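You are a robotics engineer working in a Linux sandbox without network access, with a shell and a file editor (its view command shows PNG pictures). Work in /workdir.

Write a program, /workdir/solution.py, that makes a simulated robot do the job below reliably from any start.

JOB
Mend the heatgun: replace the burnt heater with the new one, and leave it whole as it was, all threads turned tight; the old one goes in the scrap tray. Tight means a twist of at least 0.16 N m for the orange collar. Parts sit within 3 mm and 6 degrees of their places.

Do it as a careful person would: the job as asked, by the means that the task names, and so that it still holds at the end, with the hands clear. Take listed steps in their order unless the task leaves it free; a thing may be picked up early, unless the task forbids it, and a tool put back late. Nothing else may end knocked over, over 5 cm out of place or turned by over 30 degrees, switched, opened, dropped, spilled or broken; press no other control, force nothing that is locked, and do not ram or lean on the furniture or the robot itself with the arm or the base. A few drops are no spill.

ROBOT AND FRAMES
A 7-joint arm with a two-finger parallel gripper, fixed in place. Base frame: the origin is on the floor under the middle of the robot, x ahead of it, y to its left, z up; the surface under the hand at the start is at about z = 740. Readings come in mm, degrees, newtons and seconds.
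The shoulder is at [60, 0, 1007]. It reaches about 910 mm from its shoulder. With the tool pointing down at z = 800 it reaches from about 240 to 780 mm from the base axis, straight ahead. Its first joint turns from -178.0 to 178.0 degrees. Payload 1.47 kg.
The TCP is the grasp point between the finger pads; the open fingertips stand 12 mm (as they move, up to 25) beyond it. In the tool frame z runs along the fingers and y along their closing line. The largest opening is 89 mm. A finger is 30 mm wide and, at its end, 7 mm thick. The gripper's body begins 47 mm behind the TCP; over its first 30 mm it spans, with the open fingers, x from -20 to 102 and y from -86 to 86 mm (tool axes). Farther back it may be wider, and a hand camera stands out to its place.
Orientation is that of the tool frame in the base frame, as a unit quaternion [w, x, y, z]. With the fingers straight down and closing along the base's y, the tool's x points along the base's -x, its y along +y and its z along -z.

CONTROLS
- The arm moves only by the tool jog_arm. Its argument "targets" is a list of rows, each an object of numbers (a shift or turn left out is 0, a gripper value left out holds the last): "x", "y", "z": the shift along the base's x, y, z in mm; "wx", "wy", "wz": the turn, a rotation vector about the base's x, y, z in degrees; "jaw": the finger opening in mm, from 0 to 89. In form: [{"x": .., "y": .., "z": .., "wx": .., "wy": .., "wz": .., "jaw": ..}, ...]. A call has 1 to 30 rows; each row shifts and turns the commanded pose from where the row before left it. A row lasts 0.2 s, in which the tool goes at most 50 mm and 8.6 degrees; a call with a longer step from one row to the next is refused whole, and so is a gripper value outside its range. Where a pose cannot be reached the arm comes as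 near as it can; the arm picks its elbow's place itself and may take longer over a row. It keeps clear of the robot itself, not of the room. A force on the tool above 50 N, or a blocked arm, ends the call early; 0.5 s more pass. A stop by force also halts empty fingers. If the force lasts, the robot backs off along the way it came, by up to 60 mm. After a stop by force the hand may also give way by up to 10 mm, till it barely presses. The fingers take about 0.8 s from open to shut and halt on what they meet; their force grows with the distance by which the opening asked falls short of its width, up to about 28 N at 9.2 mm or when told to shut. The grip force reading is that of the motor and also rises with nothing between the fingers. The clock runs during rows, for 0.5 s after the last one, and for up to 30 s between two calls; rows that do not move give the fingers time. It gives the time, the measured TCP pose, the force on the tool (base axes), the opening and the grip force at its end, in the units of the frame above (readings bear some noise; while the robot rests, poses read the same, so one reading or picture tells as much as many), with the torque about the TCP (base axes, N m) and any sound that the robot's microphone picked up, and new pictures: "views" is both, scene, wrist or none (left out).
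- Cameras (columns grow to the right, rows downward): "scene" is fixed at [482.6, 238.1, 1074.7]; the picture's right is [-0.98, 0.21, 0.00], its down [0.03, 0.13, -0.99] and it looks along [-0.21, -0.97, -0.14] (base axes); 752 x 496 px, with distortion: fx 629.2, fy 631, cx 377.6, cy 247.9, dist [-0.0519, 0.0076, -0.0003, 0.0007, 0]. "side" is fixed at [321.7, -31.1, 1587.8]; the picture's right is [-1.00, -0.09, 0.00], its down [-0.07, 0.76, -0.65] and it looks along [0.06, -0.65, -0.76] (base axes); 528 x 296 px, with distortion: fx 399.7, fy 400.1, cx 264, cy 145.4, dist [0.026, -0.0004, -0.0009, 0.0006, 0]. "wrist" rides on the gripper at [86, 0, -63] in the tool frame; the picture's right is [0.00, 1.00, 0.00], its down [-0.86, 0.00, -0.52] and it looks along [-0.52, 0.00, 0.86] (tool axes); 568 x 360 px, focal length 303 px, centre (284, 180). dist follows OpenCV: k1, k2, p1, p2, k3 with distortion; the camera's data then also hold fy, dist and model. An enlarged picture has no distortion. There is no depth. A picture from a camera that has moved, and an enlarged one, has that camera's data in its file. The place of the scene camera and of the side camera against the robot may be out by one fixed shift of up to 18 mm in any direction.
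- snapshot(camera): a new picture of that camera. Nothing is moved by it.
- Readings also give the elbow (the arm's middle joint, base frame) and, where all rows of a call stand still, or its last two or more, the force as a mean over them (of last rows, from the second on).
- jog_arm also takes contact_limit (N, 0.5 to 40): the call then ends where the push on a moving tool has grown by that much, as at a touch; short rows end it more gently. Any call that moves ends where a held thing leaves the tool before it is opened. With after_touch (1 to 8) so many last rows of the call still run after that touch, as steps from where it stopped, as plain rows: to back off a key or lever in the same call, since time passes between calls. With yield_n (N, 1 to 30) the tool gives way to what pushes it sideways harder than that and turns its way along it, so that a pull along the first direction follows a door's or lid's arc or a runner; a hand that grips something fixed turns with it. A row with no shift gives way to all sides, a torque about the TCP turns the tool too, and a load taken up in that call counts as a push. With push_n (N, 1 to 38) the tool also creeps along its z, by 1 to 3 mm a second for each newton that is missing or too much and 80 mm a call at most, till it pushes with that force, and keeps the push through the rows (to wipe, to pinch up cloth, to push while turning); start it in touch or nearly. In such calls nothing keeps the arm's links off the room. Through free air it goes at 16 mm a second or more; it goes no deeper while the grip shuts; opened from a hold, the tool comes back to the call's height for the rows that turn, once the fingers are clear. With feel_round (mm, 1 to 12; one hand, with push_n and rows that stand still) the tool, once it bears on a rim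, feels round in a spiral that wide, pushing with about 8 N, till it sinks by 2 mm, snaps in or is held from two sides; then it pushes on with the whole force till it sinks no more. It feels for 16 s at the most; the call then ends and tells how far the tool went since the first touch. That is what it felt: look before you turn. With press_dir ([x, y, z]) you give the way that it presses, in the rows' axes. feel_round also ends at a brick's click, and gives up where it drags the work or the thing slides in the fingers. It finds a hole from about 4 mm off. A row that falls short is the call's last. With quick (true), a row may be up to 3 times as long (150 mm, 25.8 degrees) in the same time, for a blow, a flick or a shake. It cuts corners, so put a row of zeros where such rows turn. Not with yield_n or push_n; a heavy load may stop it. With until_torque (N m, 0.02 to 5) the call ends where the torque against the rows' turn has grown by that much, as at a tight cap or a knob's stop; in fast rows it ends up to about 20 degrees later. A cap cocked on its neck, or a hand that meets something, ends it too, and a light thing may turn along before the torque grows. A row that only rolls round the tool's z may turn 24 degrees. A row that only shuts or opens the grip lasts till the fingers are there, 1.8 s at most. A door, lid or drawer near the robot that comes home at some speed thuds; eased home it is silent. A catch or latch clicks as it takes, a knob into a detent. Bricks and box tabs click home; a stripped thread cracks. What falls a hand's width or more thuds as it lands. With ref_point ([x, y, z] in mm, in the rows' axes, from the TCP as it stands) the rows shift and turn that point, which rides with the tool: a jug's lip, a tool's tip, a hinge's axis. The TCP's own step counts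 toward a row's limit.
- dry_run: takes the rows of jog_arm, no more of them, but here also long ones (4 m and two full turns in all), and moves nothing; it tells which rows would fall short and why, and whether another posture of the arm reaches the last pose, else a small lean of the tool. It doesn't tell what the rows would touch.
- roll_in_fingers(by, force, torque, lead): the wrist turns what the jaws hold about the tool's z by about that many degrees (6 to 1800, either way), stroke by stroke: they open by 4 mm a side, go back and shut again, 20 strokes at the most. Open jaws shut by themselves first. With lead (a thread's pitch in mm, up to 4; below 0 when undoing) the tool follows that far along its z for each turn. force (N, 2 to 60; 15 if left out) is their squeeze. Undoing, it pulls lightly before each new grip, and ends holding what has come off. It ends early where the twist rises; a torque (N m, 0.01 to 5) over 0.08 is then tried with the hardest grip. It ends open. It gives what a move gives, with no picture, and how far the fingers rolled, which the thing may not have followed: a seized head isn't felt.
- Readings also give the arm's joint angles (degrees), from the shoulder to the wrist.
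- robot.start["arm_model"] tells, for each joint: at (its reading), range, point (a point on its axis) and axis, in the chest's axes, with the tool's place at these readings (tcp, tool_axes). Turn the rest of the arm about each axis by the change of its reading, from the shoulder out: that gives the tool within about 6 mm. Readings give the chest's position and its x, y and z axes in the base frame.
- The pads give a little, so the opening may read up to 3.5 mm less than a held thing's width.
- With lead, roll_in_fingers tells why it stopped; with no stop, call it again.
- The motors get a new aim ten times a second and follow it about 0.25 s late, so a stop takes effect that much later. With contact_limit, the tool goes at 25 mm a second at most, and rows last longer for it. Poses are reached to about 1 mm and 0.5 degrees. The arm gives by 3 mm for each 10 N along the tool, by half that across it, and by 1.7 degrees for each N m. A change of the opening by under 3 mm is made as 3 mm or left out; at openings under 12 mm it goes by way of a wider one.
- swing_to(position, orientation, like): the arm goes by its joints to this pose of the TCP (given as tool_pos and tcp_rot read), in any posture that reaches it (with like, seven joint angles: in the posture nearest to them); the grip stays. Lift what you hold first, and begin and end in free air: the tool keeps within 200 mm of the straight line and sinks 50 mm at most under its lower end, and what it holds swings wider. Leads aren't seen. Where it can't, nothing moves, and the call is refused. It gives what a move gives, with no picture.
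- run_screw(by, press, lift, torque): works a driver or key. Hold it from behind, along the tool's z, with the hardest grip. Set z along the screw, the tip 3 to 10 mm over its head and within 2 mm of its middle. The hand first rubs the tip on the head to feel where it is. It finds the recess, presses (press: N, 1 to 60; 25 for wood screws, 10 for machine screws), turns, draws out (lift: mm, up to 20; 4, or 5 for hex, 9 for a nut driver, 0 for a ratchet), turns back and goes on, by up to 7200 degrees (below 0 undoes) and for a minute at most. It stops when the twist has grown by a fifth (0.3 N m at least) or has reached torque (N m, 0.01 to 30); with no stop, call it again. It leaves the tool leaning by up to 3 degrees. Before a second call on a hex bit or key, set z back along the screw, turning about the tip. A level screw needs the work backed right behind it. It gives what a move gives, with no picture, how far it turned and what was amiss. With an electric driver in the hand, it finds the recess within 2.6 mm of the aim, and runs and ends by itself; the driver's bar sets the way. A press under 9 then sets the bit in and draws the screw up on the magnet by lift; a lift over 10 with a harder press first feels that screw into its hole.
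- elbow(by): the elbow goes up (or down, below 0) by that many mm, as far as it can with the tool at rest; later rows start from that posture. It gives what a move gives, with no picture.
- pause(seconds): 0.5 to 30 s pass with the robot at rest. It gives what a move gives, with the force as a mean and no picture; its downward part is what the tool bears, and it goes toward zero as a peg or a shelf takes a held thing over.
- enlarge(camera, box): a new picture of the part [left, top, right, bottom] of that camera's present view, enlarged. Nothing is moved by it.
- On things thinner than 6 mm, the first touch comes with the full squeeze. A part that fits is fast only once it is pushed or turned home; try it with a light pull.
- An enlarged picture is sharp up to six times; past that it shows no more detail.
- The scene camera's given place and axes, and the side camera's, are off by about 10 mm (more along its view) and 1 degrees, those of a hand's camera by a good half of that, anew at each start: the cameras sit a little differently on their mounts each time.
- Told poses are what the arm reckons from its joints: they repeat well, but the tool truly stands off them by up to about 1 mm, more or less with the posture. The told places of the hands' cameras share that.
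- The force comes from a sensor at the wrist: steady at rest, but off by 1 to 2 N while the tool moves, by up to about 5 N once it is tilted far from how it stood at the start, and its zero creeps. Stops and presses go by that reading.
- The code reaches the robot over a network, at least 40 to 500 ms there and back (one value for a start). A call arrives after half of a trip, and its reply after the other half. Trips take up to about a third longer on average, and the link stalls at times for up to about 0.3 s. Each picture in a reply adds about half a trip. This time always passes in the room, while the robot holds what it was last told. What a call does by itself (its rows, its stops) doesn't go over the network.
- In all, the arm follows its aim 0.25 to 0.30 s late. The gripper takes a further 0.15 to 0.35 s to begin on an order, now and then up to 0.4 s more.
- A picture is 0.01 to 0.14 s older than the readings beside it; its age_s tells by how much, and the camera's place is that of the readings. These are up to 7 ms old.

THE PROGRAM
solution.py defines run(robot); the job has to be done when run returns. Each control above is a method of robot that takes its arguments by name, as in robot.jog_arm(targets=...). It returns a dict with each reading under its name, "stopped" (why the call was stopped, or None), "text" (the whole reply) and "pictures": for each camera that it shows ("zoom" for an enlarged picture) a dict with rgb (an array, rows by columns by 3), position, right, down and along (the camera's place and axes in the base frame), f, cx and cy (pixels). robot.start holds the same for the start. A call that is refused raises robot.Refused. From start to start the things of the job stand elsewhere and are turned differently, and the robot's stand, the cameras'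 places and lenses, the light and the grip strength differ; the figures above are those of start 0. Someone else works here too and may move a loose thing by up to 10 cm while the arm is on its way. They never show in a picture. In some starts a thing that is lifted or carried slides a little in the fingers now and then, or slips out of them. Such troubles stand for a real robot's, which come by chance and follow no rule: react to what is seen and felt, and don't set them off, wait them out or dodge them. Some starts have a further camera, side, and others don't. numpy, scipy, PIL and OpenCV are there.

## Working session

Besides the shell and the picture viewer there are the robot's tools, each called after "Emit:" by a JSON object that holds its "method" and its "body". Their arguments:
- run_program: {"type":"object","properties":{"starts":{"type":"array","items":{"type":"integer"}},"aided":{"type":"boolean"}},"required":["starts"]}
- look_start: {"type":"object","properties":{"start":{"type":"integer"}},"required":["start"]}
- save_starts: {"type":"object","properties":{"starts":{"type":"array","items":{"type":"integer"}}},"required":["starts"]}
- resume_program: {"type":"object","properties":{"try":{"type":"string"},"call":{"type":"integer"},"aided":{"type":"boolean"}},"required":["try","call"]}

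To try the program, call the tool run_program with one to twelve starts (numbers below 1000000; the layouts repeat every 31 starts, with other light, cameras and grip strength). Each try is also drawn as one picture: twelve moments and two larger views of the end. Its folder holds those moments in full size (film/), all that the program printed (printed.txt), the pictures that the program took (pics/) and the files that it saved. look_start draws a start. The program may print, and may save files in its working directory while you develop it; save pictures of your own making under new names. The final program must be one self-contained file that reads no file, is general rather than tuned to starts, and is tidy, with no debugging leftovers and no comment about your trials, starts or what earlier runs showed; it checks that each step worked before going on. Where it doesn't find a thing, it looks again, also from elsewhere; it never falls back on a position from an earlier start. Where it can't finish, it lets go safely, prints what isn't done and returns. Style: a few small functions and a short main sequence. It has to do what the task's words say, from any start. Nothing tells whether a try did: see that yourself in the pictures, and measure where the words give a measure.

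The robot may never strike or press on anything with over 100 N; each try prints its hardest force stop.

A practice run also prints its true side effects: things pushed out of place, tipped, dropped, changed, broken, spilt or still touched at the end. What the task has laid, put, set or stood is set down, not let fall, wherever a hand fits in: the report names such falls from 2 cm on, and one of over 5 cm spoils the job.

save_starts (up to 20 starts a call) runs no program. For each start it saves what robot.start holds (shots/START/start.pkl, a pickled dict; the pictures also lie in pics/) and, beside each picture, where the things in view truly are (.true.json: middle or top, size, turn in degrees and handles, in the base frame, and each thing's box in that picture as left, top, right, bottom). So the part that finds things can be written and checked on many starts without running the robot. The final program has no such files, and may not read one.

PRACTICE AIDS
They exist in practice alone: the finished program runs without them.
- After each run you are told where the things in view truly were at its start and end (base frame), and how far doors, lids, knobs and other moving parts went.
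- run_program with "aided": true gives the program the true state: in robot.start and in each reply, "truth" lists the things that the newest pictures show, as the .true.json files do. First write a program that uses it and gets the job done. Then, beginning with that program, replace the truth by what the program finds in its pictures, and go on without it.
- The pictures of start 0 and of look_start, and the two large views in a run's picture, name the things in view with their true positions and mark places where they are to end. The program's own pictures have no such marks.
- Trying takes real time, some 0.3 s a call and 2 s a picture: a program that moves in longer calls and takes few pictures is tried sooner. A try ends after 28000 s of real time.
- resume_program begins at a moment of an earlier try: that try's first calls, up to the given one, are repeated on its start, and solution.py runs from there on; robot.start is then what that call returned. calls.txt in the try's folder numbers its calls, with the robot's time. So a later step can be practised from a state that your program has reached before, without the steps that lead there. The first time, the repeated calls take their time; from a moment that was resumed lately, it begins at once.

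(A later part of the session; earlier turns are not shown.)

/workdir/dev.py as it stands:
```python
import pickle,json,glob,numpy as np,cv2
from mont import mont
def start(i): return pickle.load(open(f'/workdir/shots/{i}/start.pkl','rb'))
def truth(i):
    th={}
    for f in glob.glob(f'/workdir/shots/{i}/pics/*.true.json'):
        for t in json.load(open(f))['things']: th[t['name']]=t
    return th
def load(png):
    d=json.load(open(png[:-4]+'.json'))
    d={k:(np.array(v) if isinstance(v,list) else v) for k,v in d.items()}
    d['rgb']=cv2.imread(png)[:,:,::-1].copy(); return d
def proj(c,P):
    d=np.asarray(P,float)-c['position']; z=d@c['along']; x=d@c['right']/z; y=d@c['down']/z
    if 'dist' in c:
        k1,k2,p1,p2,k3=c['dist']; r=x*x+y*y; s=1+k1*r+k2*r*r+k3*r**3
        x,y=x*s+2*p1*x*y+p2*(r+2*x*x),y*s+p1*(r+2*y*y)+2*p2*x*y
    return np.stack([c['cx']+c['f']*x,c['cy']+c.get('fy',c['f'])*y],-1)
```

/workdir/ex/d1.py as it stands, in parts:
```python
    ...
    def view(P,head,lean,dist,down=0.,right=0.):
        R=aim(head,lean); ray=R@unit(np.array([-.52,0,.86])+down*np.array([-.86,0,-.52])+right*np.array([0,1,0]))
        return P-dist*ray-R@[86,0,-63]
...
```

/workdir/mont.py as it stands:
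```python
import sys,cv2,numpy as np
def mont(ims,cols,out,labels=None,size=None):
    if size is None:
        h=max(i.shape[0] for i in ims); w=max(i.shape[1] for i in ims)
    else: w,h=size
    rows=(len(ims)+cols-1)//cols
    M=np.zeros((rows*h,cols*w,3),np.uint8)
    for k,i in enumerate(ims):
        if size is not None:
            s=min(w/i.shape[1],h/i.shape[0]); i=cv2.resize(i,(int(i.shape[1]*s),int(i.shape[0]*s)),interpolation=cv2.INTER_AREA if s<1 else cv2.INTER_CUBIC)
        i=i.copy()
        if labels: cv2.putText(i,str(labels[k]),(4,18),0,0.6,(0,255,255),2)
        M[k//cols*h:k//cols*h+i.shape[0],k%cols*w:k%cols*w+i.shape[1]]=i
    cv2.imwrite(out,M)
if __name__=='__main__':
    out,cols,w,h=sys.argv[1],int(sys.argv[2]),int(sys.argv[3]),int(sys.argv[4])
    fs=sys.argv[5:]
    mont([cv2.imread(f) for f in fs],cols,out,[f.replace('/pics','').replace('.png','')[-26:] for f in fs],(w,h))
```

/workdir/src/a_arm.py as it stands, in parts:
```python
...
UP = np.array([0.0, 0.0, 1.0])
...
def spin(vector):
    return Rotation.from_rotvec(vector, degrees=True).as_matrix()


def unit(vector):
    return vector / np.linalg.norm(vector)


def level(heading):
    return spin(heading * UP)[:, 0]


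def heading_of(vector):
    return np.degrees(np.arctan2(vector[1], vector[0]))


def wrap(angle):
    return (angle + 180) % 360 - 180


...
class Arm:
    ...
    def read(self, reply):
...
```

View /workdir/v/a.png

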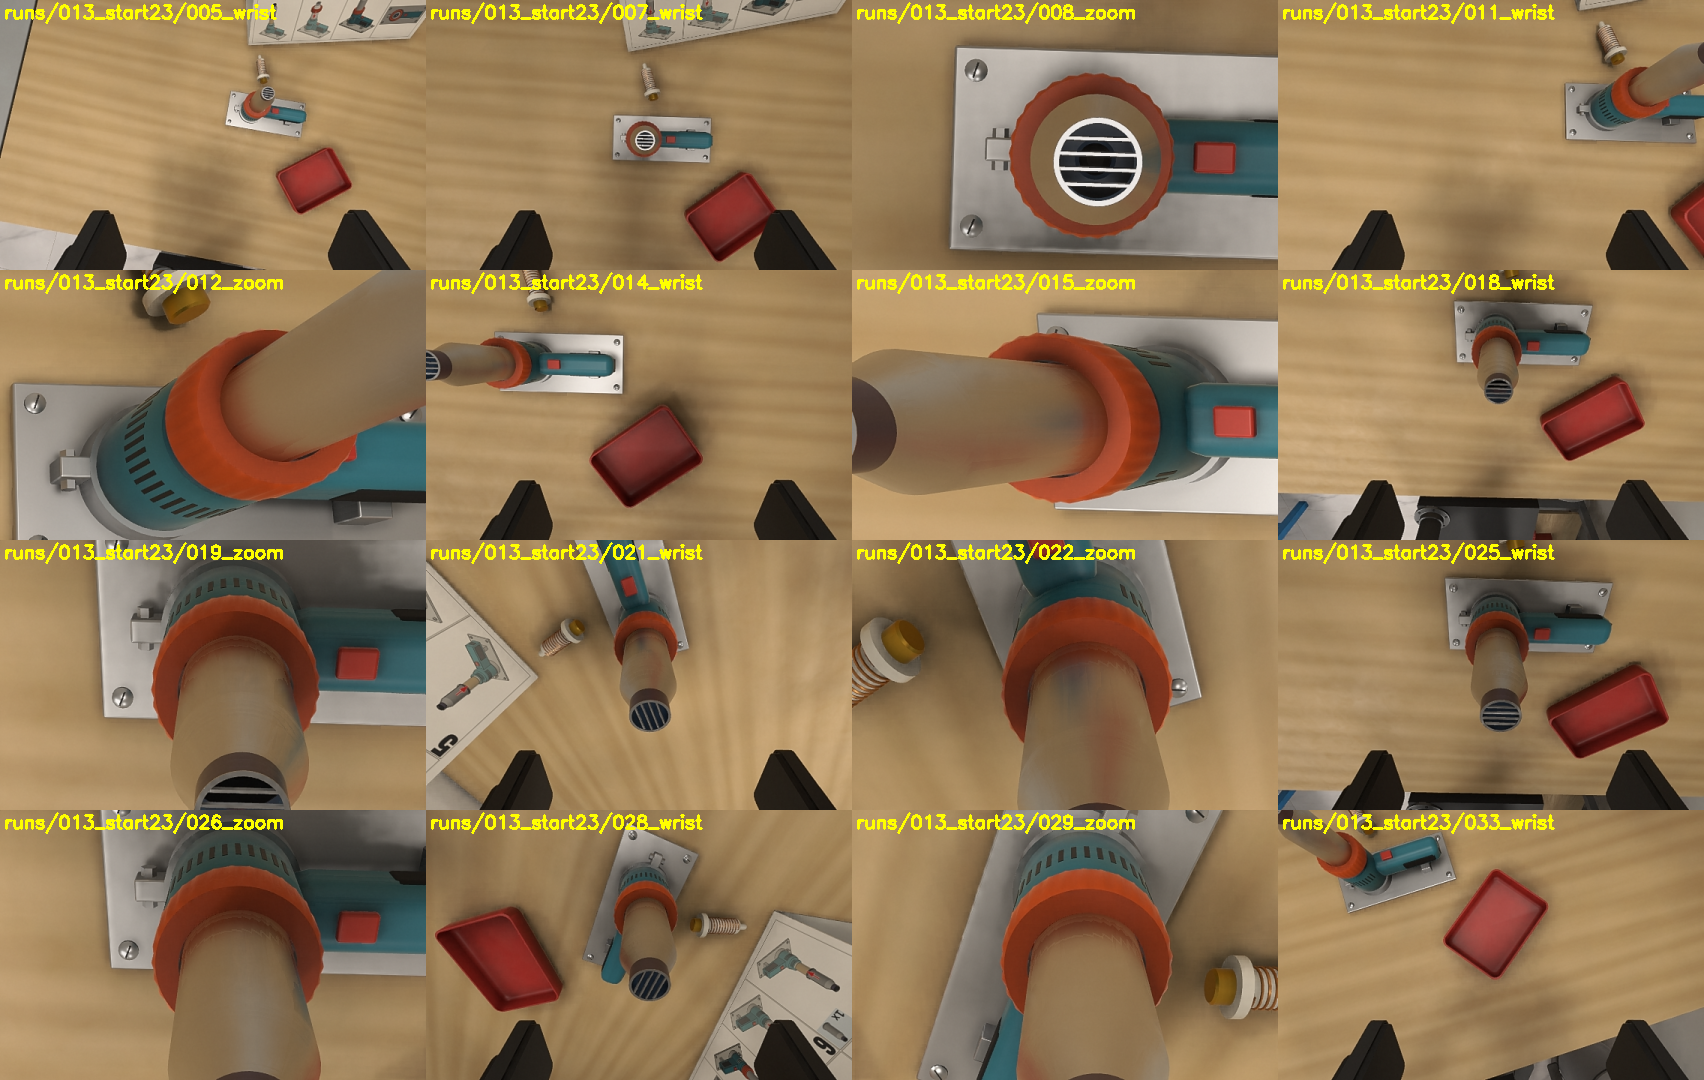

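Emit:
{"method": "run_program", "body": {"starts": [0,1,5,8,9,13,14,19,25,28,30], "aided": true}}

```text
start 0: the program ran to its end; ended at 43 s after 37 calls; force stops 0; side effects: none; picture: runs/014_start0/film.png
truly, at the start (base frame, mm): steel barrel middle [380.0, -508.0, 878.0], turned -135.0 degrees; heater middle [323.0, -722.0, 753.0], turned -21.0 degrees; orange collar middle [380.0, -508.0, 829.0], turned -135.0 degrees
truly, at the end (base frame, mm): steel barrel middle [380.0, -508.0, 878.0], turned -135.0 degrees; heater middle [323.0, -722.0, 753.0], turned -21.0 degrees; orange collar middle [380.0, -508.0, 829.0], turned -135.0 degrees; gun scrap top [120.0, -673.0, 744.0], turned 126.0 degrees; scrap tray middle [120.0, -673.0, 755.0], turned 126.0 degrees; leaflet middle [638.0, -683.0, 873.0], turned -125.0 degrees

start 1: the program ran to its end; ended at 46 s after 37 calls; force stops 0; side effects: none; picture: runs/014_start1/film.png
truly, at the start (base frame, mm): steel barrel middle [380.0, -578.0, 878.0], turned -135.0 degrees; heater middle [260.0, -794.0, 753.0], turned 26.0 degrees; orange collar middle [380.0, -578.0, 829.0], turned -135.0 degrees; gun scrap top [168.0, -625.0, 744.0], turned -144.0 degrees
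truly, at the end (base frame, mm): steel barrel middle [380.0, -578.0, 878.0], turned -135.0 degrees; heater middle [260.0, -794.0, 753.0], turned 26.0 degrees; orange collar middle [380.0, -578.0, 829.0], turned -135.0 degrees; gun scrap top [168.0, -625.0, 744.0], turned -144.0 degrees; scrap tray middle [168.0, -625.0, 755.0], turned -144.0 degrees; leaflet middle [601.0, -681.0, 873.0], turned -152.0 degrees

start 5: the program ran to its end; ended at 40 s after 37 calls; force stops 0; side effects: none; picture: runs/014_start5/film.png
truly, at the start (base frame, mm): steel barrel middle [90.0, 628.0, 878.0], turned 0.0 degrees; heater middle [431.0, 753.0, 753.0], turned -154.0 degrees; orange collar middle [90.0, 628.0, 829.0], turned 0.0 degrees; gun scrap top [412.0, 619.0, 744.0], turned -5.0 degrees
truly, at the end (base frame, mm): steel barrel middle [90.0, 628.0, 878.0], turned 0.0 degrees; heater middle [431.0, 753.0, 753.0], turned -154.0 degrees; orange collar middle [90.0, 628.0, 829.0], turned 0.0 degrees; gun scrap top [412.0, 619.0, 744.0], turned -5.0 degrees; scrap tray middle [412.0, 619.0, 755.0], turned -5.0 degrees; leaflet middle [130.0, 923.0, 873.0], turned 6.0 degrees

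start 8: the program ran to its end; ended at 34 s after 31 calls; force stops 0; side effects: none; picture: runs/014_start8/film.png
truly, at the start (base frame, mm): steel barrel middle [310.0, -578.0, 878.0], turned -135.0 degrees; heater middle [353.0, -531.0, 756.0], turned -5.0 degrees; orange collar middle [310.0, -578.0, 829.0], turned -135.0 degrees; gun scrap top [420.0, -647.0, 744.0], turned -139.0 degrees
truly, at the end (base frame, mm): blue spacer middle [310.0, -578.0, 890.0], turned -135.0 degrees; steel barrel middle [310.0, -578.0, 878.0], turned -135.0 degrees; heater middle [353.0, -531.0, 756.0], turned -5.0 degrees; orange collar middle [310.0, -578.0, 829.0], turned -135.0 degrees; gun scrap top [420.0, -647.0, 744.0], turned -139.0 degrees; scrap tray middle [420.0, -647.0, 755.0], turned -139.0 degrees

start 9: the program ran to its end; ended at 42 s after 31 calls; force stops 0; side effects: none; picture: runs/014_start9/film.png
truly, at the start (base frame, mm): steel barrel middle [190.0, 628.0, 878.0], turned 0.0 degrees; heater middle [308.0, 711.0, 753.0], turned -6.0 degrees; orange collar middle [190.0, 628.0, 829.0], turned 0.0 degrees; gun scrap top [423.0, 551.0, 744.0], turned 29.0 degrees
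truly, at the end (base frame, mm): blue spacer middle [190.0, 628.0, 890.0], turned 0.0 degrees; steel barrel middle [190.0, 628.0, 878.0], turned 0.0 degrees; heater middle [308.0, 711.0, 753.0], turned -6.0 degrees; orange collar middle [190.0, 628.0, 829.0], turned 0.0 degrees; gun scrap top [423.0, 551.0, 744.0], turned 29.0 degrees; scrap tray middle [423.0, 551.0, 755.0], turned 29.0 degrees; leaflet middle [306.0, 925.0, 873.0], turned -15.0 degrees

start 13: the program ran to its end; ended at 39 s after 31 calls; force stops 0; side effects: none; picture: runs/014_start13/film.png
truly, at the start (base frame, mm): steel barrel middle [140.0, 628.0, 878.0], turned 0.0 degrees; heater middle [255.0, 559.0, 753.0], turned -175.0 degrees; orange collar middle [140.0, 628.0, 829.0], turned 0.0 degrees; gun scrap top [450.0, 597.0, 744.0], turned -36.0 degrees
truly, at the end (base frame, mm): steel barrel middle [140.0, 628.0, 878.0], turned 0.0 degrees; heater middle [255.0, 559.0, 753.0], turned -175.0 degrees; orange collar middle [140.0, 628.0, 829.0], turned 0.0 degrees; gun scrap top [450.0, 597.0, 744.0], turned -36.0 degrees; scrap tray middle [450.0, 597.0, 755.0], turned -36.0 degrees

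start 14: the program crashed; ended at 16 s after 14 calls; force stops 0; side effects: none; picture: runs/014_start14/film.png
truly, at the start (base frame, mm): steel barrel middle [40.0, 678.0, 878.0], turned 0.0 degrees; heater middle [137.0, 817.0, 753.0], turned 43.0 degrees; orange collar middle [40.0, 678.0, 829.0], turned 0.0 degrees; gun scrap top [362.0, 619.0, 744.0], turned -29.0 degrees
truly, at the end (base frame, mm): steel barrel middle [40.0, 678.0, 878.0], turned 0.0 degrees; heater middle [137.0, 817.0, 753.0], turned 43.0 degrees; orange collar middle [40.0, 678.0, 829.0], turned 0.0 degrees; gun scrap top [362.0, 619.0, 744.0], turned -29.0 degrees; scrap tray middle [362.0, 619.0, 755.0], turned -29.0 degrees
Traceback (most recent call last):
  File "solution.py", line 156, in run
    a.swing(at(g,1040),h); snap('c3',g)
    ~~~~~~~^^^^^^^^^^^^^^
  File "solution.py", line 117, in swing
    if self.read(self.robot.swing_to(position=p.tolist(), orientation=[w, x, y, z],
                 ~~~~~~~~~~~~~~~~~~~^^^^^^^^^^^^^^^^^^^^^^^^^^^^^^^^^^^^^^^^^^^^^^^
Refused: it found no way there; nothing moved

start 19: the program ran to its end; ended at 50 s after 37 calls; force stops 0; side effects: none; picture: runs/014_start19/film.png
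truly, at the start (base frame, mm): steel barrel middle [90.0, 628.0, 878.0], turned 0.0 degrees; heater middle [363.0, 596.0, 753.0], turned -36.0 degrees; orange collar middle [90.0, 628.0, 829.0], turned 0.0 degrees; gun scrap top [181.0, 756.0, 744.0], turned -25.0 degrees
truly, at the end (base frame, mm): steel barrel middle [90.0, 628.0, 878.0], turned 0.0 degrees; heater middle [363.0, 596.0, 753.0], turned -36.0 degrees; orange collar middle [90.0, 628.0, 829.0], turned 0.0 degrees; gun scrap top [181.0, 756.0, 744.0], turned -25.0 degrees; scrap tray middle [181.0, 756.0, 755.0], turned -25.0 degrees

start 25: the program ran to its end; ended at 41 s after 37 calls; force stops 0; side effects: none; picture: runs/014_start25/film.png
truly, at the start (base frame, mm): steel barrel middle [190.0, 628.0, 878.0], turned 0.0 degrees; heater middle [303.0, 504.0, 753.0], turned 139.0 degrees; orange collar middle [190.0, 628.0, 829.0], turned 0.0 degrees; gun scrap top [499.0, 697.0, 744.0], turned 27.0 degrees
truly, at the end (base frame, mm): steel barrel middle [190.0, 628.0, 878.0], turned 0.0 degrees; heater middle [303.0, 504.0, 753.0], turned 139.0 degrees; orange collar middle [190.0, 628.0, 829.0], turned 0.0 degrees; gun scrap top [499.0, 697.0, 744.0], turned 27.0 degrees; scrap tray middle [499.0, 697.0, 755.0], turned 27.0 degrees; leaflet middle [161.0, 848.0, 873.0], turned -9.0 degrees

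start 28: the program ran to its end; ended at 37 s after 31 calls; force stops 0; side effects: none; picture: runs/014_start28/film.png
truly, at the start (base frame, mm): steel barrel middle [140.0, 628.0, 878.0], turned 0.0 degrees; heater middle [69.0, 689.0, 753.0], turned 64.0 degrees; orange collar middle [140.0, 628.0, 829.0], turned 0.0 degrees; gun scrap top [370.0, 627.0, 744.0], turned 1.0 degrees
truly, at the end (base frame, mm): blue spacer middle [140.0, 628.0, 890.0], turned 0.0 degrees; steel barrel middle [140.0, 628.0, 878.0], turned 0.0 degrees; heater middle [69.0, 689.0, 753.0], turned 64.0 degrees; orange collar middle [140.0, 628.0, 829.0], turned 0.0 degrees; gun scrap top [370.0, 627.0, 744.0], turned 1.0 degrees; scrap tray middle [370.0, 627.0, 755.0], turned 1.0 degrees; leaflet middle [293.0, 906.0, 873.0], turned 0.0 degrees

start 30: the program crashed; ended at 7 s after 8 calls; force stops 0; side effects: none; picture: runs/014_start30/film.png
truly, at the start (base frame, mm): steel barrel middle [-10.0, 628.0, 878.0], turned 0.0 degrees; heater middle [117.0, 774.0, 753.0], turned -173.0 degrees; orange collar middle [-10.0, 628.0, 829.0], turned 0.0 degrees; gun scrap top [272.0, 656.0, 744.0], turned 3.0 degrees; scrap tray middle [272.0, 656.0, 755.0], turned 3.0 degrees
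truly, at the end (base frame, mm): blue spacer middle [-10.0, 628.0, 890.0], turned 0.0 degrees; steel barrel middle [-10.0, 628.0, 878.0], turned 0.0 degrees; heater middle [117.0, 774.0, 753.0], turned -173.0 degrees; orange collar middle [-10.0, 628.0, 829.0], turned 0.0 degrees; burnt heater middle [-10.0, 628.0, 856.0], turned 0.0 degrees; gun scrap top [272.0, 656.0, 744.0], turned 3.0 degrees
Traceback (most recent call last):
  File "solution.py", line 154, in run
    a.swing(view(g,h,40,330,-.2,.6),h,40); snap('c1',g)
    ~~~~~~~^^^^^^^^^^^^^^^^^^^^^^^^^^^^^^
  File "solution.py", line 117, in swing
    if self.read(self.robot.swing_to(position=p.tolist(), orientation=[w, x, y, z],
                 ~~~~~~~~~~~~~~~~~~~^^^^^^^^^^^^^^^^^^^^^^^^^^^^^^^^^^^^^^^^^^^^^^^
Refused: it found no way there; nothing moved
```

```bash
cd /workdir && cat > t5.py <<'E'
from dev import *
np.set_printoptions(precision=2,suppress=True,linewidth=160)
def ch(f,pts,ref):
    def L(f): return np.log(cv2.GaussianBlur(load(f)['rgb'].astype(np.float32),(0,0),1)+4)
    l=L(ref); a=l[...,0]-l[...,1]; b=l[...,2]-l[...,1]; m=(a>0.03)&(a<.45)&(b<-.22)&(b>-.8)&(l[...,1]>4); w=np.median(l[m],0)
    l=L(f)-w
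    for n,(x,y) in pts.items():
        v=l[y-1:y+2,x-1:x+2].mean((0,1)); print('%-12s'%n,np.array([v[0]-v[1],v[2]-v[1],v[1]]))
d='runs/013_start23/pics/'; s=568/426
P=lambda **k:{n:(int(x*s),int(y*s)) for n,(x,y) in k.items()}
ch(d+'008_zoom.png',P(ctop=(170,155),ctop2=(240,85),switch=(362,157),teal=(400,140),barrel=(190,160),plate=(130,200),wood=(50,100)),d+'007_wrist.png')
ch(d+'012_zoom.png',P(cside=(180,160),ctop=(225,190),brass=(188,35),bside=(172,25),flange=(152,25),shadow=(150,45),barrel=(300,110),body=(115,180)),d+'007_wrist.png')
ch(d+'022_zoom.png',P(cside=(240,85),ctop=(165,160),brass=(58,95),bside=(42,105),flange=(25,110),barrel=(255,220),barrel2=(220,140),shadow=(58,135)),d+'007_wrist.png')
ch(d+'033_wrist.png',P(tray=(218,112),traywall=(180,125),finger=(110,245),floor=(330,262)),d+'007_wrist.png')
d='runs/008_start6/pics/'; s=1
ch(d+'148_wrist.png',P(sleeve=(285,240),sleeve2=(262,240),spacer=(285,295),sptop=(260,335),hole=(285,338),finger=(230,290),old=(285,160),oldtop=(285,185),nozzle=(50,272)),d+'148_wrist.png')
ch(d+'155_wrist.png',P(sleeve=(285,165),spacer=(285,190),sptop=(265,222),shadow=(310,145),collar=(130,90)),d+'148_wrist.png')
d='runs/011_start18/pics/'
ch(d+'005_wrist.png',P(flange=(333,215),coil=(270,222),cap=(215,220),brass=(352,210),plate=(60,180),shadow=(300,185)),d+'005_wrist.png')
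ch(d+'004_wrist.png',P(flange=(319,145),coil=(270,146),pin=(228,146),brass=(333,146),plate=(120,110),shadow=(300,122)),d+'004_wrist.png')
E
python3 t5.py; python3 mont.py v/a.png 4 426 270 $(for s in 0 1 5 8 13 19 25 28; do ls runs/014_start$s/pics/*zoom.png | tail -2; done)
```

```text
ctop         [ 0.51  0.07 -0.67]
ctop2        [ 0.55  0.02 -0.96]
switch       [ 0.57  0.25 -0.67]
teal         [-0.81  0.43 -0.48]
barrel       [ 0.02  0.01 -0.21]
plate        [-0.15  0.33  0.12]
wood         [-0.01  0.01  0.  ]
cside        [ 0.73 -0.41 -0.84]
ctop         [ 0.69 -0.27 -0.63]
brass        [ 0.12 -0.81 -0.37]
bside        [ 0.13 -0.69 -0.81]
flange       [-0.09  0.18  0.04]
shadow       [-0.04  0.12 -0.5 ]
barrel       [ 0.01  0.03 -0.14]
body         [-0.55  0.37 -0.58]
cside        [ 0.68 -0.17 -0.82]
ctop         [ 0.59 -0.06 -1.22]
brass        [ 0.27 -1.25 -0.87]
bside        [ 0.13 -0.9  -0.41]
flange       [-0.12  0.23  0.07]
barrel       [ 0.19  0.03 -0.41]
barrel2      [-0.03  0.26 -0.59]
shadow       [-0.1   0.2  -0.17]
tray         [ 0.55  0.29 -0.46]
traywall     [ 0.4   0.3  -0.58]
finger       [-0.06  0.18 -1.38]
floor        [-0.07  0.22 -1.13]
sleeve       [ 0.15 -0.31 -0.62]
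sleeve2      [ 0.16 -0.36 -0.71]
spacer       [-0.36  0.49 -0.59]
sptop        [-0.3   0.49 -1.05]
hole         [-0.44  0.77 -2.91]
finger       [-0.1   0.15 -1.53]
old          [ 0.29 -0.16 -2.02]
oldtop       [ 0.01  0.21 -2.09]
nozzle       [ 0.09  0.18 -1.03]
sleeve       [ 0.18 -0.4  -0.74]
spacer       [-0.28  0.42 -0.63]
sptop        [-0.39  0.54 -0.37]
shadow       [ 0.07 -0.07 -0.85]
collar       [ 0.6  -0.07 -0.76]
flange       [-0.11  0.19 -0.09]
coil         [ 0.07 -0.06 -0.49]
cap          [-0.14  0.23 -0.28]
brass        [ 0.24 -1.25 -0.84]
plate        [-0.17  0.31 -0.28]
shadow       [-0.01 -0.   -0.81]
flange       [-0.13  0.24  0.12]
coil         [ 0.01  0.1  -0.28]
pin          [-0.12  0.22 -0.05]
brass        [ 0.14 -0.91 -0.57]
plate        [-0.17  0.31 -0.16]
shadow       [ 0.03 -0.01 -0.8 ]
```

View /workdir/v/a.png

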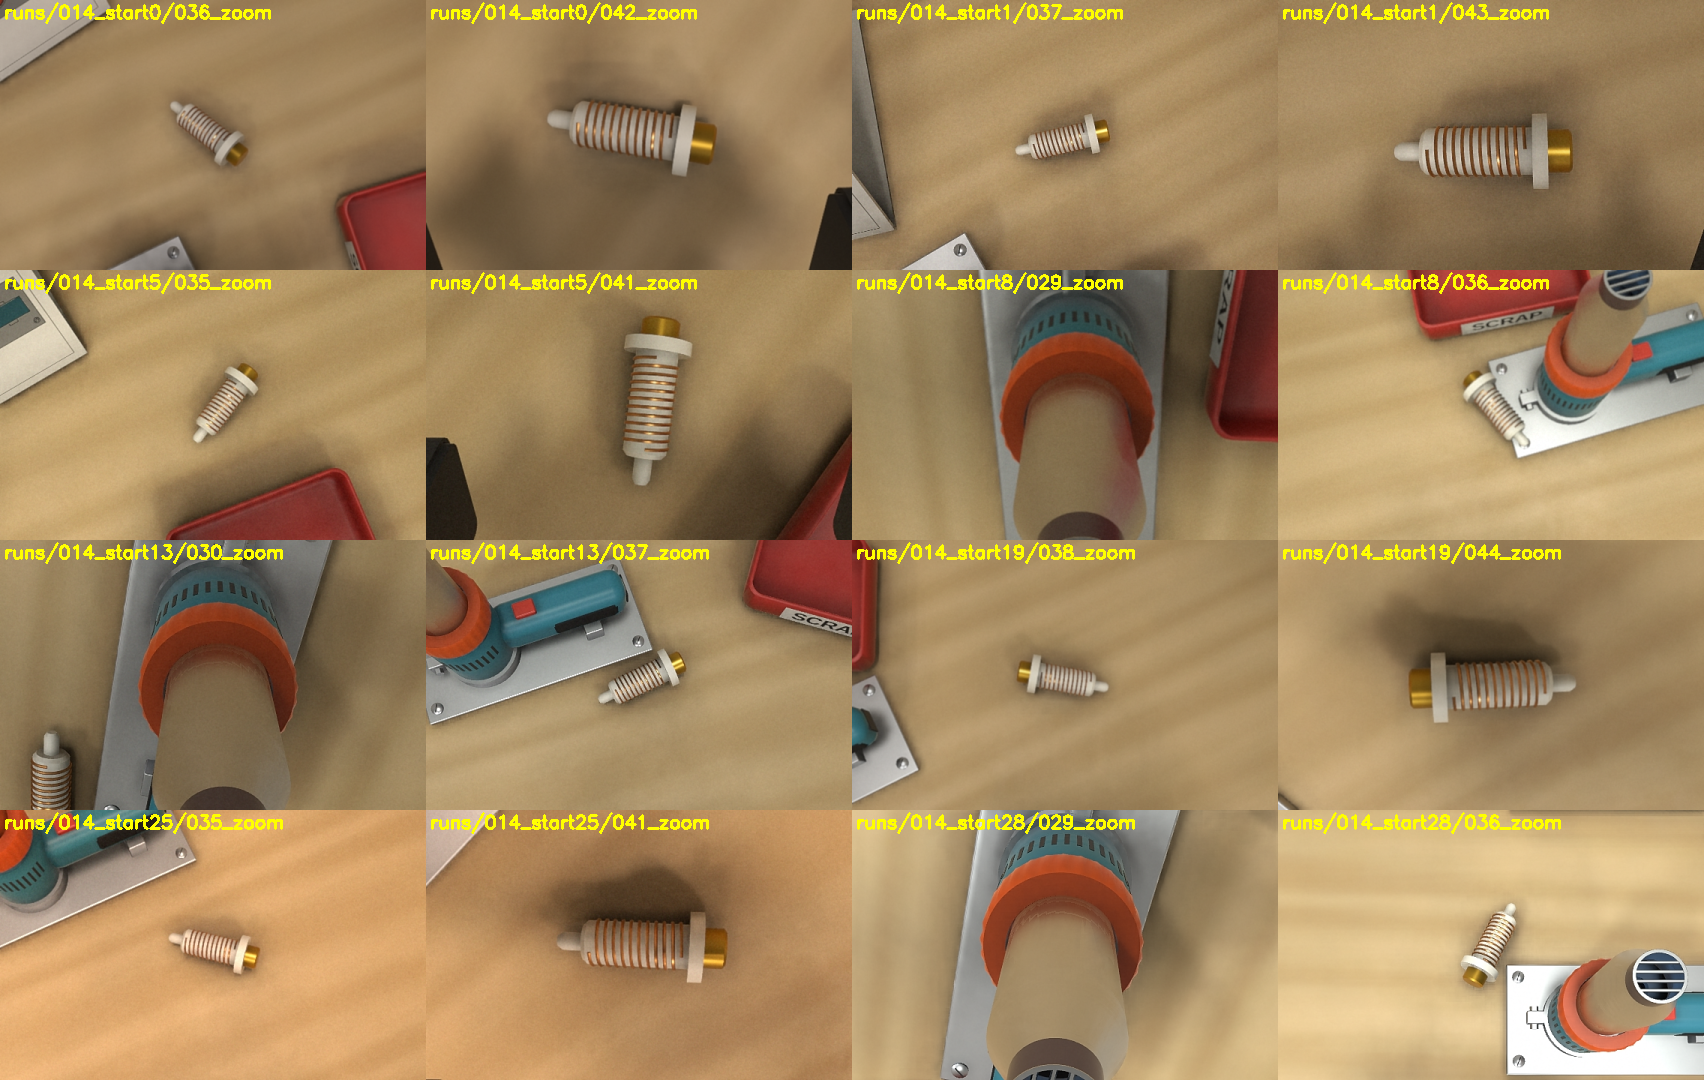

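```bash
cd /workdir && cat > src/b_see.py <<'E'


# ---------------------------------------------------------------- pictures and models

Pose = namedtuple("Pose", "foot axis")
# bands: (from, to, radius, colour) along the axis; the first band is the one that is looked for
Part = namedtuple("Part", "name bands")
NEW = Part("new heater", [(0, 10, 8.5, "brass"), (10, 16, 15.5, "white"), (16, 65, 10.3, "coil"),
                          (65, 75, 3.5, "white")])
COLLAR = Part("collar", [(0, 19, 28.5, "orange")])
SPACER = Part("spacer", [(0, 11, 15.5, "blue")])

# hue, half its range and least saturation
HUES = {"orange": (-33, 20, 0.45), "red": (0, 13, 0.4), "teal": (172, 18, 0.3), "blue": (130, 25, 0.14),
        "brass": (-75, 15, 0.75), "brown": (-66, 15, 0.55), "wood": (-65, 18, 0.2)}
RING = np.column_stack([f(np.radians(np.arange(0, 360, 10))) for f in (np.cos, np.sin)])


def logs(rgb):
    return np.log(cv2.GaussianBlur(rgb.astype(np.float32), (0, 0), 0.8) + 4)


def wood_colour(rgb):
    """The bench's colour, against which all other colours are judged."""
    light = logs(rgb)
    red, blue = light[..., 0] - light[..., 1], light[..., 2] - light[..., 1]
    wood = (red > 0) & (red < 0.45) & (blue < -0.2) & (blue > -0.8) & (light[..., 1] > 3.8)
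    return np.median(light[wood], axis=0)


def ramp(value, width):
    return np.clip(0.5 + value / width, 0, 1)


def sample(image, pixels):
    return cv2.remap(image, pixels[None].astype(np.float32), None, cv2.INTER_LINEAR,
                     borderMode=cv2.BORDER_REPLICATE)[0]


class View:
    """One picture of the hand camera. `mount` is the shift and turn by which its told place is off."""

    def __init__(self, picture, wood, mount):
        self.picture, self.f, self.centre = picture, picture["f"], np.array([picture["cx"], picture["cy"]])
        self.remount(mount)
        light = logs(picture["rgb"]) - wood
        red, blue = light[..., 0] - light[..., 1] + 0.15, light[..., 2] - light[..., 1] - 0.32
        self.hue, self.sat, self.light = np.degrees(np.arctan2(blue, red)), np.hypot(red, blue), light[..., 1]
        self.tone = np.dstack([red, blue, 0.4 * self.light])

    def remount(self, mount):
        told = np.column_stack([self.picture[name] for name in ("right", "down", "along")])
        self.eye, self.axes = self.picture["position"] + told @ mount[:3], told @ spin(mount[3:])

    def pixels(self, points):
        local = (points - self.eye) @ self.axes
        return self.centre + self.f * local[..., :2] / np.maximum(local[..., 2:], 1)

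    def points(self, pixels, z):
        """Where the rays through these pixels meet the level z."""
        flat = (pixels - self.centre) / self.f
        rays = flat @ self.axes[:, :2].T + self.axes[:, 2]
        return self.eye + rays * (z - self.eye[2]) / np.minimum(rays[..., 2:], -0.05)

    def scale(self, point):
        return self.f / ((point - self.eye) @ self.axes[:, 2])

    def colour(self, name):
        """How much each pixel has this colour, from 0 to 1."""
        if name == "black":
            return ramp(-1.4 - self.light, 0.4)
        lit = ramp(self.light + (1.0 if name in ("white", "coil") else 1.7), 0.3)
        if name in ("white", "coil"):
            return ramp(0.24 - self.sat, 0.12) * lit
        hue, spread, least = HUES[name]
        return ramp(spread - abs(wrap(self.hue - hue)), 6) * ramp(self.sat - least, 0.1) * lit

    def blobs(self, name, z):
        """The patches of a colour, largest first, each as its area and its points on the level z."""
        count, labels = cv2.connectedComponents((self.colour(name) > 0.5).astype(np.uint8))
        found = []
        for label in np.argsort(-np.bincount(labels.ravel())[1:])[:8] + 1:
            points = self.points(np.argwhere(labels == label)[:, ::-1], z)
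            found.append((len(points) / self.scale(points.mean(axis=0)) ** 2, points))
        return found


def rims(band, pose):
    """Points on the two rims of a band."""
    across = unit(np.cross(pose.axis, [0.48, 0.6, 0.64]))
    ring = band[2] * RING @ np.array([across, np.cross(pose.axis, across)])
    return np.vstack([pose.foot + height * pose.axis + ring for height in band[:2]])


def outline(view, part, pose):
    """The visible edges of each band: its colour, the pixels, their outward normals and their spacing."""
    eye = (view.eye - pose.foot) @ pose.axis
    nearer, edges = [], []
    for band in sorted(part.bands, key=lambda band: max(band[0] - eye, eye - band[1])):
        hull = cv2.convexHull(view.pixels(rims(band, pose)).astype(np.float32))[:, 0]
        sides = np.roll(hull, -1, axis=0) - hull
        lengths = np.hypot(*sides.T) + 1e-6
        normals, ends = sides[:, ::-1] * [1, -1] / lengths[:, None], np.cumsum(lengths)
        along = np.interp(np.linspace(0.005, 0.995, 100) * ends[-1], np.r_[0, ends], np.arange(len(hull) + 1))
        side = along.astype(int)
        pixels = hull[side] + (along - side)[:, None] * sides[side]
        seen = np.ones(len(pixels), bool)
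        for other_normals, offsets in nearer:
            seen &= (pixels @ other_normals.T - offsets).max(axis=1) > 0
        nearer.append((normals, (normals * hull).sum(axis=1)))
        if seen.any():
            edges.append((band[3], pixels[seen], normals[side][seen], ends[-1] / 100))
    return edges


def matcher(view, part, point, reach):
    """A function that scores a pose from 0 to 1: right colour inside, an edge within `reach` of the outline."""
    scale = view.scale(point)
    gap = max(1.0, reach * scale)
    tone = cv2.GaussianBlur(view.tone, (0, 0), gap / 2)
    colours = {band[3]: view.colour(band[3]) for band in part.bands}
    if "coil" in colours:
        colours["coil"] = cv2.dilate(colours["coil"], np.ones((int(scale) * 2 + 1,) * 2))
    colours = {name: cv2.GaussianBlur(image, (0, 0), gap / 2) for name, image in colours.items()}

    def score(pose):
        total = length = 1e-6
        for colour, pixels, normals, spacing in outline(view, part, pose):
            change = sample(tone, pixels - gap * normals) - sample(tone, pixels + gap * normals)
            change = np.linalg.norm(change, axis=1)
            inside = sample(colours[colour], pixels - (gap + 0.5 * scale) * normals)
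            total += spacing * np.sum(inside * change / (change + 0.2))
            length += spacing * len(pixels)
        return total / length
    return score


def middle(part, pose):
    return pose.foot + max(band[1] for band in part.bands) / 2 * pose.axis


def fit(view, part, pose, shifts, turns=(), reaches=(2.5, 1.0, 0.4)):
    """Shift and turn a pose along the given directions till it matches the picture; gives it and its score."""
    pivot = middle(part, pose)

    def moved(x):
        turn = spin(x[len(shifts):] @ np.reshape(turns, (-1, 3)))
        return Pose(pivot + x[:len(shifts)] @ np.array(shifts) + turn @ (pose.foot - pivot), turn @ pose.axis)

    x = np.zeros(len(shifts) + len(turns))
    for reach in reaches:
        score = matcher(view, part, pivot, reach)
        simplex = x + 1.5 * reach * np.vstack([np.zeros(len(x)), np.eye(len(x))])
        x = minimize(lambda x: -score(moved(x)), x, method="Nelder-Mead",
                     options=dict(initial_simplex=simplex, xatol=0.1 * reach, fatol=1e-3)).x
    return moved(x), matcher(view, part, pivot, 1.0)(moved(x))
E
cat > off.py <<'E'
import json,glob,time,re
from dev import *
np.set_printoptions(precision=2,suppress=True,linewidth=170)
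import os
for f in sorted(glob.glob('/workdir/src/[a-e]_*.py')): exec(open(f).read())
def dataset(d):
    log=json.load(open(d+'/log.json')); fs=[f for f in sorted(glob.glob(d+'/pics/*.png')) if '/000_' not in f]; out={}
    for e in log:
        e['wide']=load(fs.pop(0)); e['z']=load(fs.pop(0)) if e['zoom'] else None; out[e['tag']]=e
    return out
def draw(view,part,pose,im=None,col=(0,255,0)):
    im=view.picture['rgb'][:,:,::-1].copy() if im is None else im
    for c,p,n,s in outline(view,part,pose):
        for q in p[::2]: cv2.circle(im,(int(round(q[0]*16)),int(round(q[1]*16))),12,col,-1,cv2.LINE_AA,4)
    return im
DIRS=[os.path.dirname(f) for f in sorted(glob.glob('/workdir/runs/01[34]_*/log.json'))]
E
cat > t6.py <<'E'
from off import *
ims=[]; import pickle; M={}
for d in DIRS:
    D=dataset(d); wood=wood_colour(D['search']['wide']['rgb']); g=np.array(D['search']['truth']['orange collar']['centre'])
    v=View(D['search']['wide'],wood,np.zeros(6)); bl=v.blobs('orange',831)
    c=bl[0][1].mean(0); print(d[-12:],'areas',[int(b[0]) for b in bl[:4]],c-g)
    views=[];pts=[]; t0=time.time()
    for tag in ('top','c1','c2','c3','c-110','c0','c110'):
        v=View(D[tag]['z'],wood,np.zeros(6))
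        ray=unit(g-v.eye)
        p,s=fit(v,COLLAR,Pose(g-[0,0,9.5],UP),[v.axes[:,0],v.axes[:,1],3*ray],reaches=(6,2.5,1,.4))
        views.append(v); pts.append(p.foot+[0,0,9.5])
        if len(ims)<14: ims.append(draw(v,COLLAR,p))
    loc=[(p-v.eye)@v.axes for p,v in zip(pts,views)]
    def res(x,w=.2):
        o=[]
        for v,l in zip(views,loc):
            v.remount(x[:6]); e=(np.r_[x[6:8],829]-v.eye)@v.axes-l; r=unit(l); o.append(e-(1-w)*r*(e@r))
        return np.r_[np.ravel(o),x[:3]/20,x[3:6]/2]
    r=least_squares(res,np.r_[np.zeros(6),g[:2]],loss='soft_l1',f_scale=.5)
    e=res(r.x,1)[:21].reshape(7,3)
    print('   mount',r.x[:6],'gun err',r.x[6:]-g[:2],'rms',np.sqrt((r.fun[:21]**2).mean()).round(2),'range',np.array([a@unit(l) for a,l in zip(e,loc)]).round(1),'%.1fs'%(time.time()-t0))
    M[d]=r.x[:6]
pickle.dump(M,open('mounts.pkl','wb'))
mont(ims[:8],4,'v/a.png',size=(426,270))
E
python3 t6.py
```

```text
/013_start23 areas [1589, 1497, 190, 184] [ 155.81 -145.33    2.  ]
   mount [-5.64 -3.63 12.9   0.47 -0.37  0.09] gun err [ 0.5  -0.12] rms 0.24 range [ 0.1 -1.  -1.2 -0.2 -0.9 -0.4 -1.1] 0.4s
s/014_start0 areas [1379, 1211, 304, 160] [-241.16 -154.25    2.  ]
   mount [ 3.21  3.81 -2.08 -0.13 -0.22  0.87] gun err [2.43 1.26] rms 19.61 range [  -0.6   -1.2   -1.2    0.1   -1.4   -0.6 -440. ] 0.5s
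s/014_start1 areas [1683, 1671, 214, 194] [-179.64   -9.82    2.  ]
   mount [ 3.51 -2.37  8.49  0.22  0.05 -0.33] gun err [-0.51 -0.19] rms 0.22 range [ 0.1 -1.3 -1.6 -1.  -1.5  0.1 -0.6] 0.4s
/014_start13 areas [1618, 1087, 360, 221] [  4.09 -11.71   2.  ]
   mount [-2.54  0.8  -2.33  0.76  0.31  0.04] gun err [ 0.35 -0.2 ] rms 0.2 range [ 0.3 -1.6 -1.  -0.3 -1.1  0.1 -1.3] 0.4s
/014_start19 areas [1594, 1420, 130, 13] [ 3.75 -6.71  2.  ]
   mount [-2.2  -3.34 -6.44 -0.02  0.66  0.14] gun err [0.96 0.72] rms 0.19 range [-0.  -0.8 -0.9 -0.6 -1.  -0.8 -1.3] 0.4s
/014_start25 areas [1847, 1399, 278, 152] [-10.01  -8.58   2.  ]
   mount [-1.1   3.62 -2.86  0.7   0.16 -0.36] gun err [-0.36 -0.25] rms 0.27 range [ 0.2 -2.5 -1.3 -0.2 -1.7 -0.1 -1.5] 0.4s
/014_start28 areas [1573, 1507, 179, 156] [173.25  -9.5    2.  ]
   mount [ 3.49  3.78  1.85  0.17 -0.37 -0.8 ] gun err [ 0.59 -0.01] rms 0.27 range [ 0.  -1.2 -0.7 -0.5 -2.1 -0.5 -1.8] 0.4s
s/014_start5 areas [1669, 1606, 181, 162] [227.92  -5.94   2.  ]
   mount [-1.95  3.2  -5.94  0.27 -0.66 -0.07] gun err [ 0.77 -0.13] rms 0.23 range [ 0.4 -0.8 -0.7 -0.7 -1.4 -0.5 -1.6] 0.4s
s/014_start8 areas [2066, 982, 514, 420] [-20.06   5.56   2.  ]
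   mount [-3.42  1.67 -8.09  0.59 -0.29  0.06] gun err [-0.61 -0.04] rms 0.23 range [-0.8 -1.7 -1.   0.5  0.1 -0.2 -1.4] 0.4s
s/014_start9 areas [1472, 1359, 296, 36] [ 237.91 -106.16    2.  ]
   mount [-2.08  1.81  2.47  0.53  0.2   0.2 ] gun err [ 0.17 -0.11] rms 0.31 range [-0.3 -1.3 -1.1 -0.4 -1.1 -0.5 -1.5] 0.4s
```

```bash
cd /workdir && cat > t7.py <<'E'
from off import *
import pickle; M=pickle.load(open('mounts.pkl','rb'))
ims=[]
d=DIRS[1]; D=dataset(d); wood=wood_colour(D['search']['wide']['rgb']); g=np.array(D['search']['truth']['orange collar']['centre'])
v=View(D['c110']['z'],wood,np.zeros(6)); ims.append(draw(v,COLLAR,Pose(g-[0,0,9.5],UP)))
v=View(D['search']['wide'],wood,np.zeros(6)); ims.append(v.picture['rgb'][:,:,::-1]); ims.append((np.dstack([v.colour('teal'),v.colour('orange'),v.colour('red')])*255).astype(np.uint8))
for d in DIRS[:1]+DIRS[2:]:
    D=dataset(d); wood=wood_colour(D['search']['wide']['rgb'])
    for tag in ('heater','near'):
        if tag not in D: continue
        t=D[tag]['truth']['heater']; c=np.array(t['centre']); v=View(D[tag]['z'],wood,M[d]); t0=time.time()
        bl=v.blobs('brass',757); b=bl[0][1].mean(0)
        sc=matcher(v,NEW,b,3)
        cand=[Pose(b-5*ax,ax) for ax in [level(h)*.995-.1*UP for h in range(0,360,10)]]
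        ss=np.array([sc(p) for p in cand]); p=cand[ss.argmax()]
        p,s=fit(v,NEW,p,np.eye(3)[:2],[UP],reaches=(3,1.2,.5))
        print(d[-8:],tag,'px/mm %.1f'%v.scale(b),'areas',[int(x[0]) for x in bl[:3]],'coarse %.2f next %.2f'%(ss.max(),np.roll(ss,-ss.argmax())[3:-2].max()),'s %.2f'%s,'err',middle(NEW,p)-c,'%.1f'%((heading_of(p.axis)-t['yaw']+90)%180-90),'%.2fs'%(time.time()-t0))
        if tag=='near' or d.endswith(('8','13')): ims.append(draw(v,NEW,p))
mont(ims[:12],3,'v/a.png',size=(568,360))
E
python3 t7.py
```

```text
_start23 heater px/mm 1.7 areas [194] coarse 0.44 next 0.28 s 0.39 err [1.28 0.38 0.75] -0.9 0.12s
4_start1 heater px/mm 1.7 areas [131] coarse 0.41 next 0.22 s 0.42 err [-0.23  0.65  0.75] 0.3 0.12s
4_start1 near px/mm 3.2 areas [168, 0, 0] coarse 0.41 next 0.26 s 0.48 err [-0.67  2.2   0.75] 0.5 0.13s
_start13 heater px/mm 1.6 areas [122] coarse 0.40 next 0.27 s 0.44 err [0.24 0.72 0.75] 0.5 0.13s
_start19 heater px/mm 1.6 areas [64, 55] coarse 0.38 next 0.16 s 0.43 err [0.23 0.66 0.75] -0.5 0.12s
_start19 near px/mm 3.0 areas [160] coarse 0.44 next 0.25 s 0.42 err [ 0.38 -0.81  0.75] -0.3 0.16s
_start25 heater px/mm 1.6 areas [147] coarse 0.49 next 0.24 s 0.42 err [-0.49  0.43  0.75] -0.0 0.12s
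_start25 near px/mm 3.0 areas [160, 0, 0] coarse 0.48 next 0.23 s 0.42 err [-0.71 -0.04  0.75] 0.1 0.13s
_start28 heater px/mm 1.7 areas [188] coarse 0.43 next 0.32 s 0.38 err [ 0.72 -0.1   0.75] 0.6 0.12s
4_start5 heater px/mm 1.6 areas [117] coarse 0.38 next 0.21 s 0.41 err [ 1.49 -0.01  0.75] 0.3 0.13s
4_start5 near px/mm 2.9 areas [138] coarse 0.39 next 0.23 s 0.45 err [ 0.61 -0.68  0.75] 0.4 0.13s
4_start8 heater px/mm 1.6 areas [78] coarse 0.41 next 0.31 s 0.36 err [ 1.77 -0.67 -2.25] -16.4 0.12s
4_start9 heater px/mm 1.7 areas [111, 1] coarse 0.42 next 0.23 s 0.41 err [-0.06  0.26  0.75] 0.4 0.12s
```

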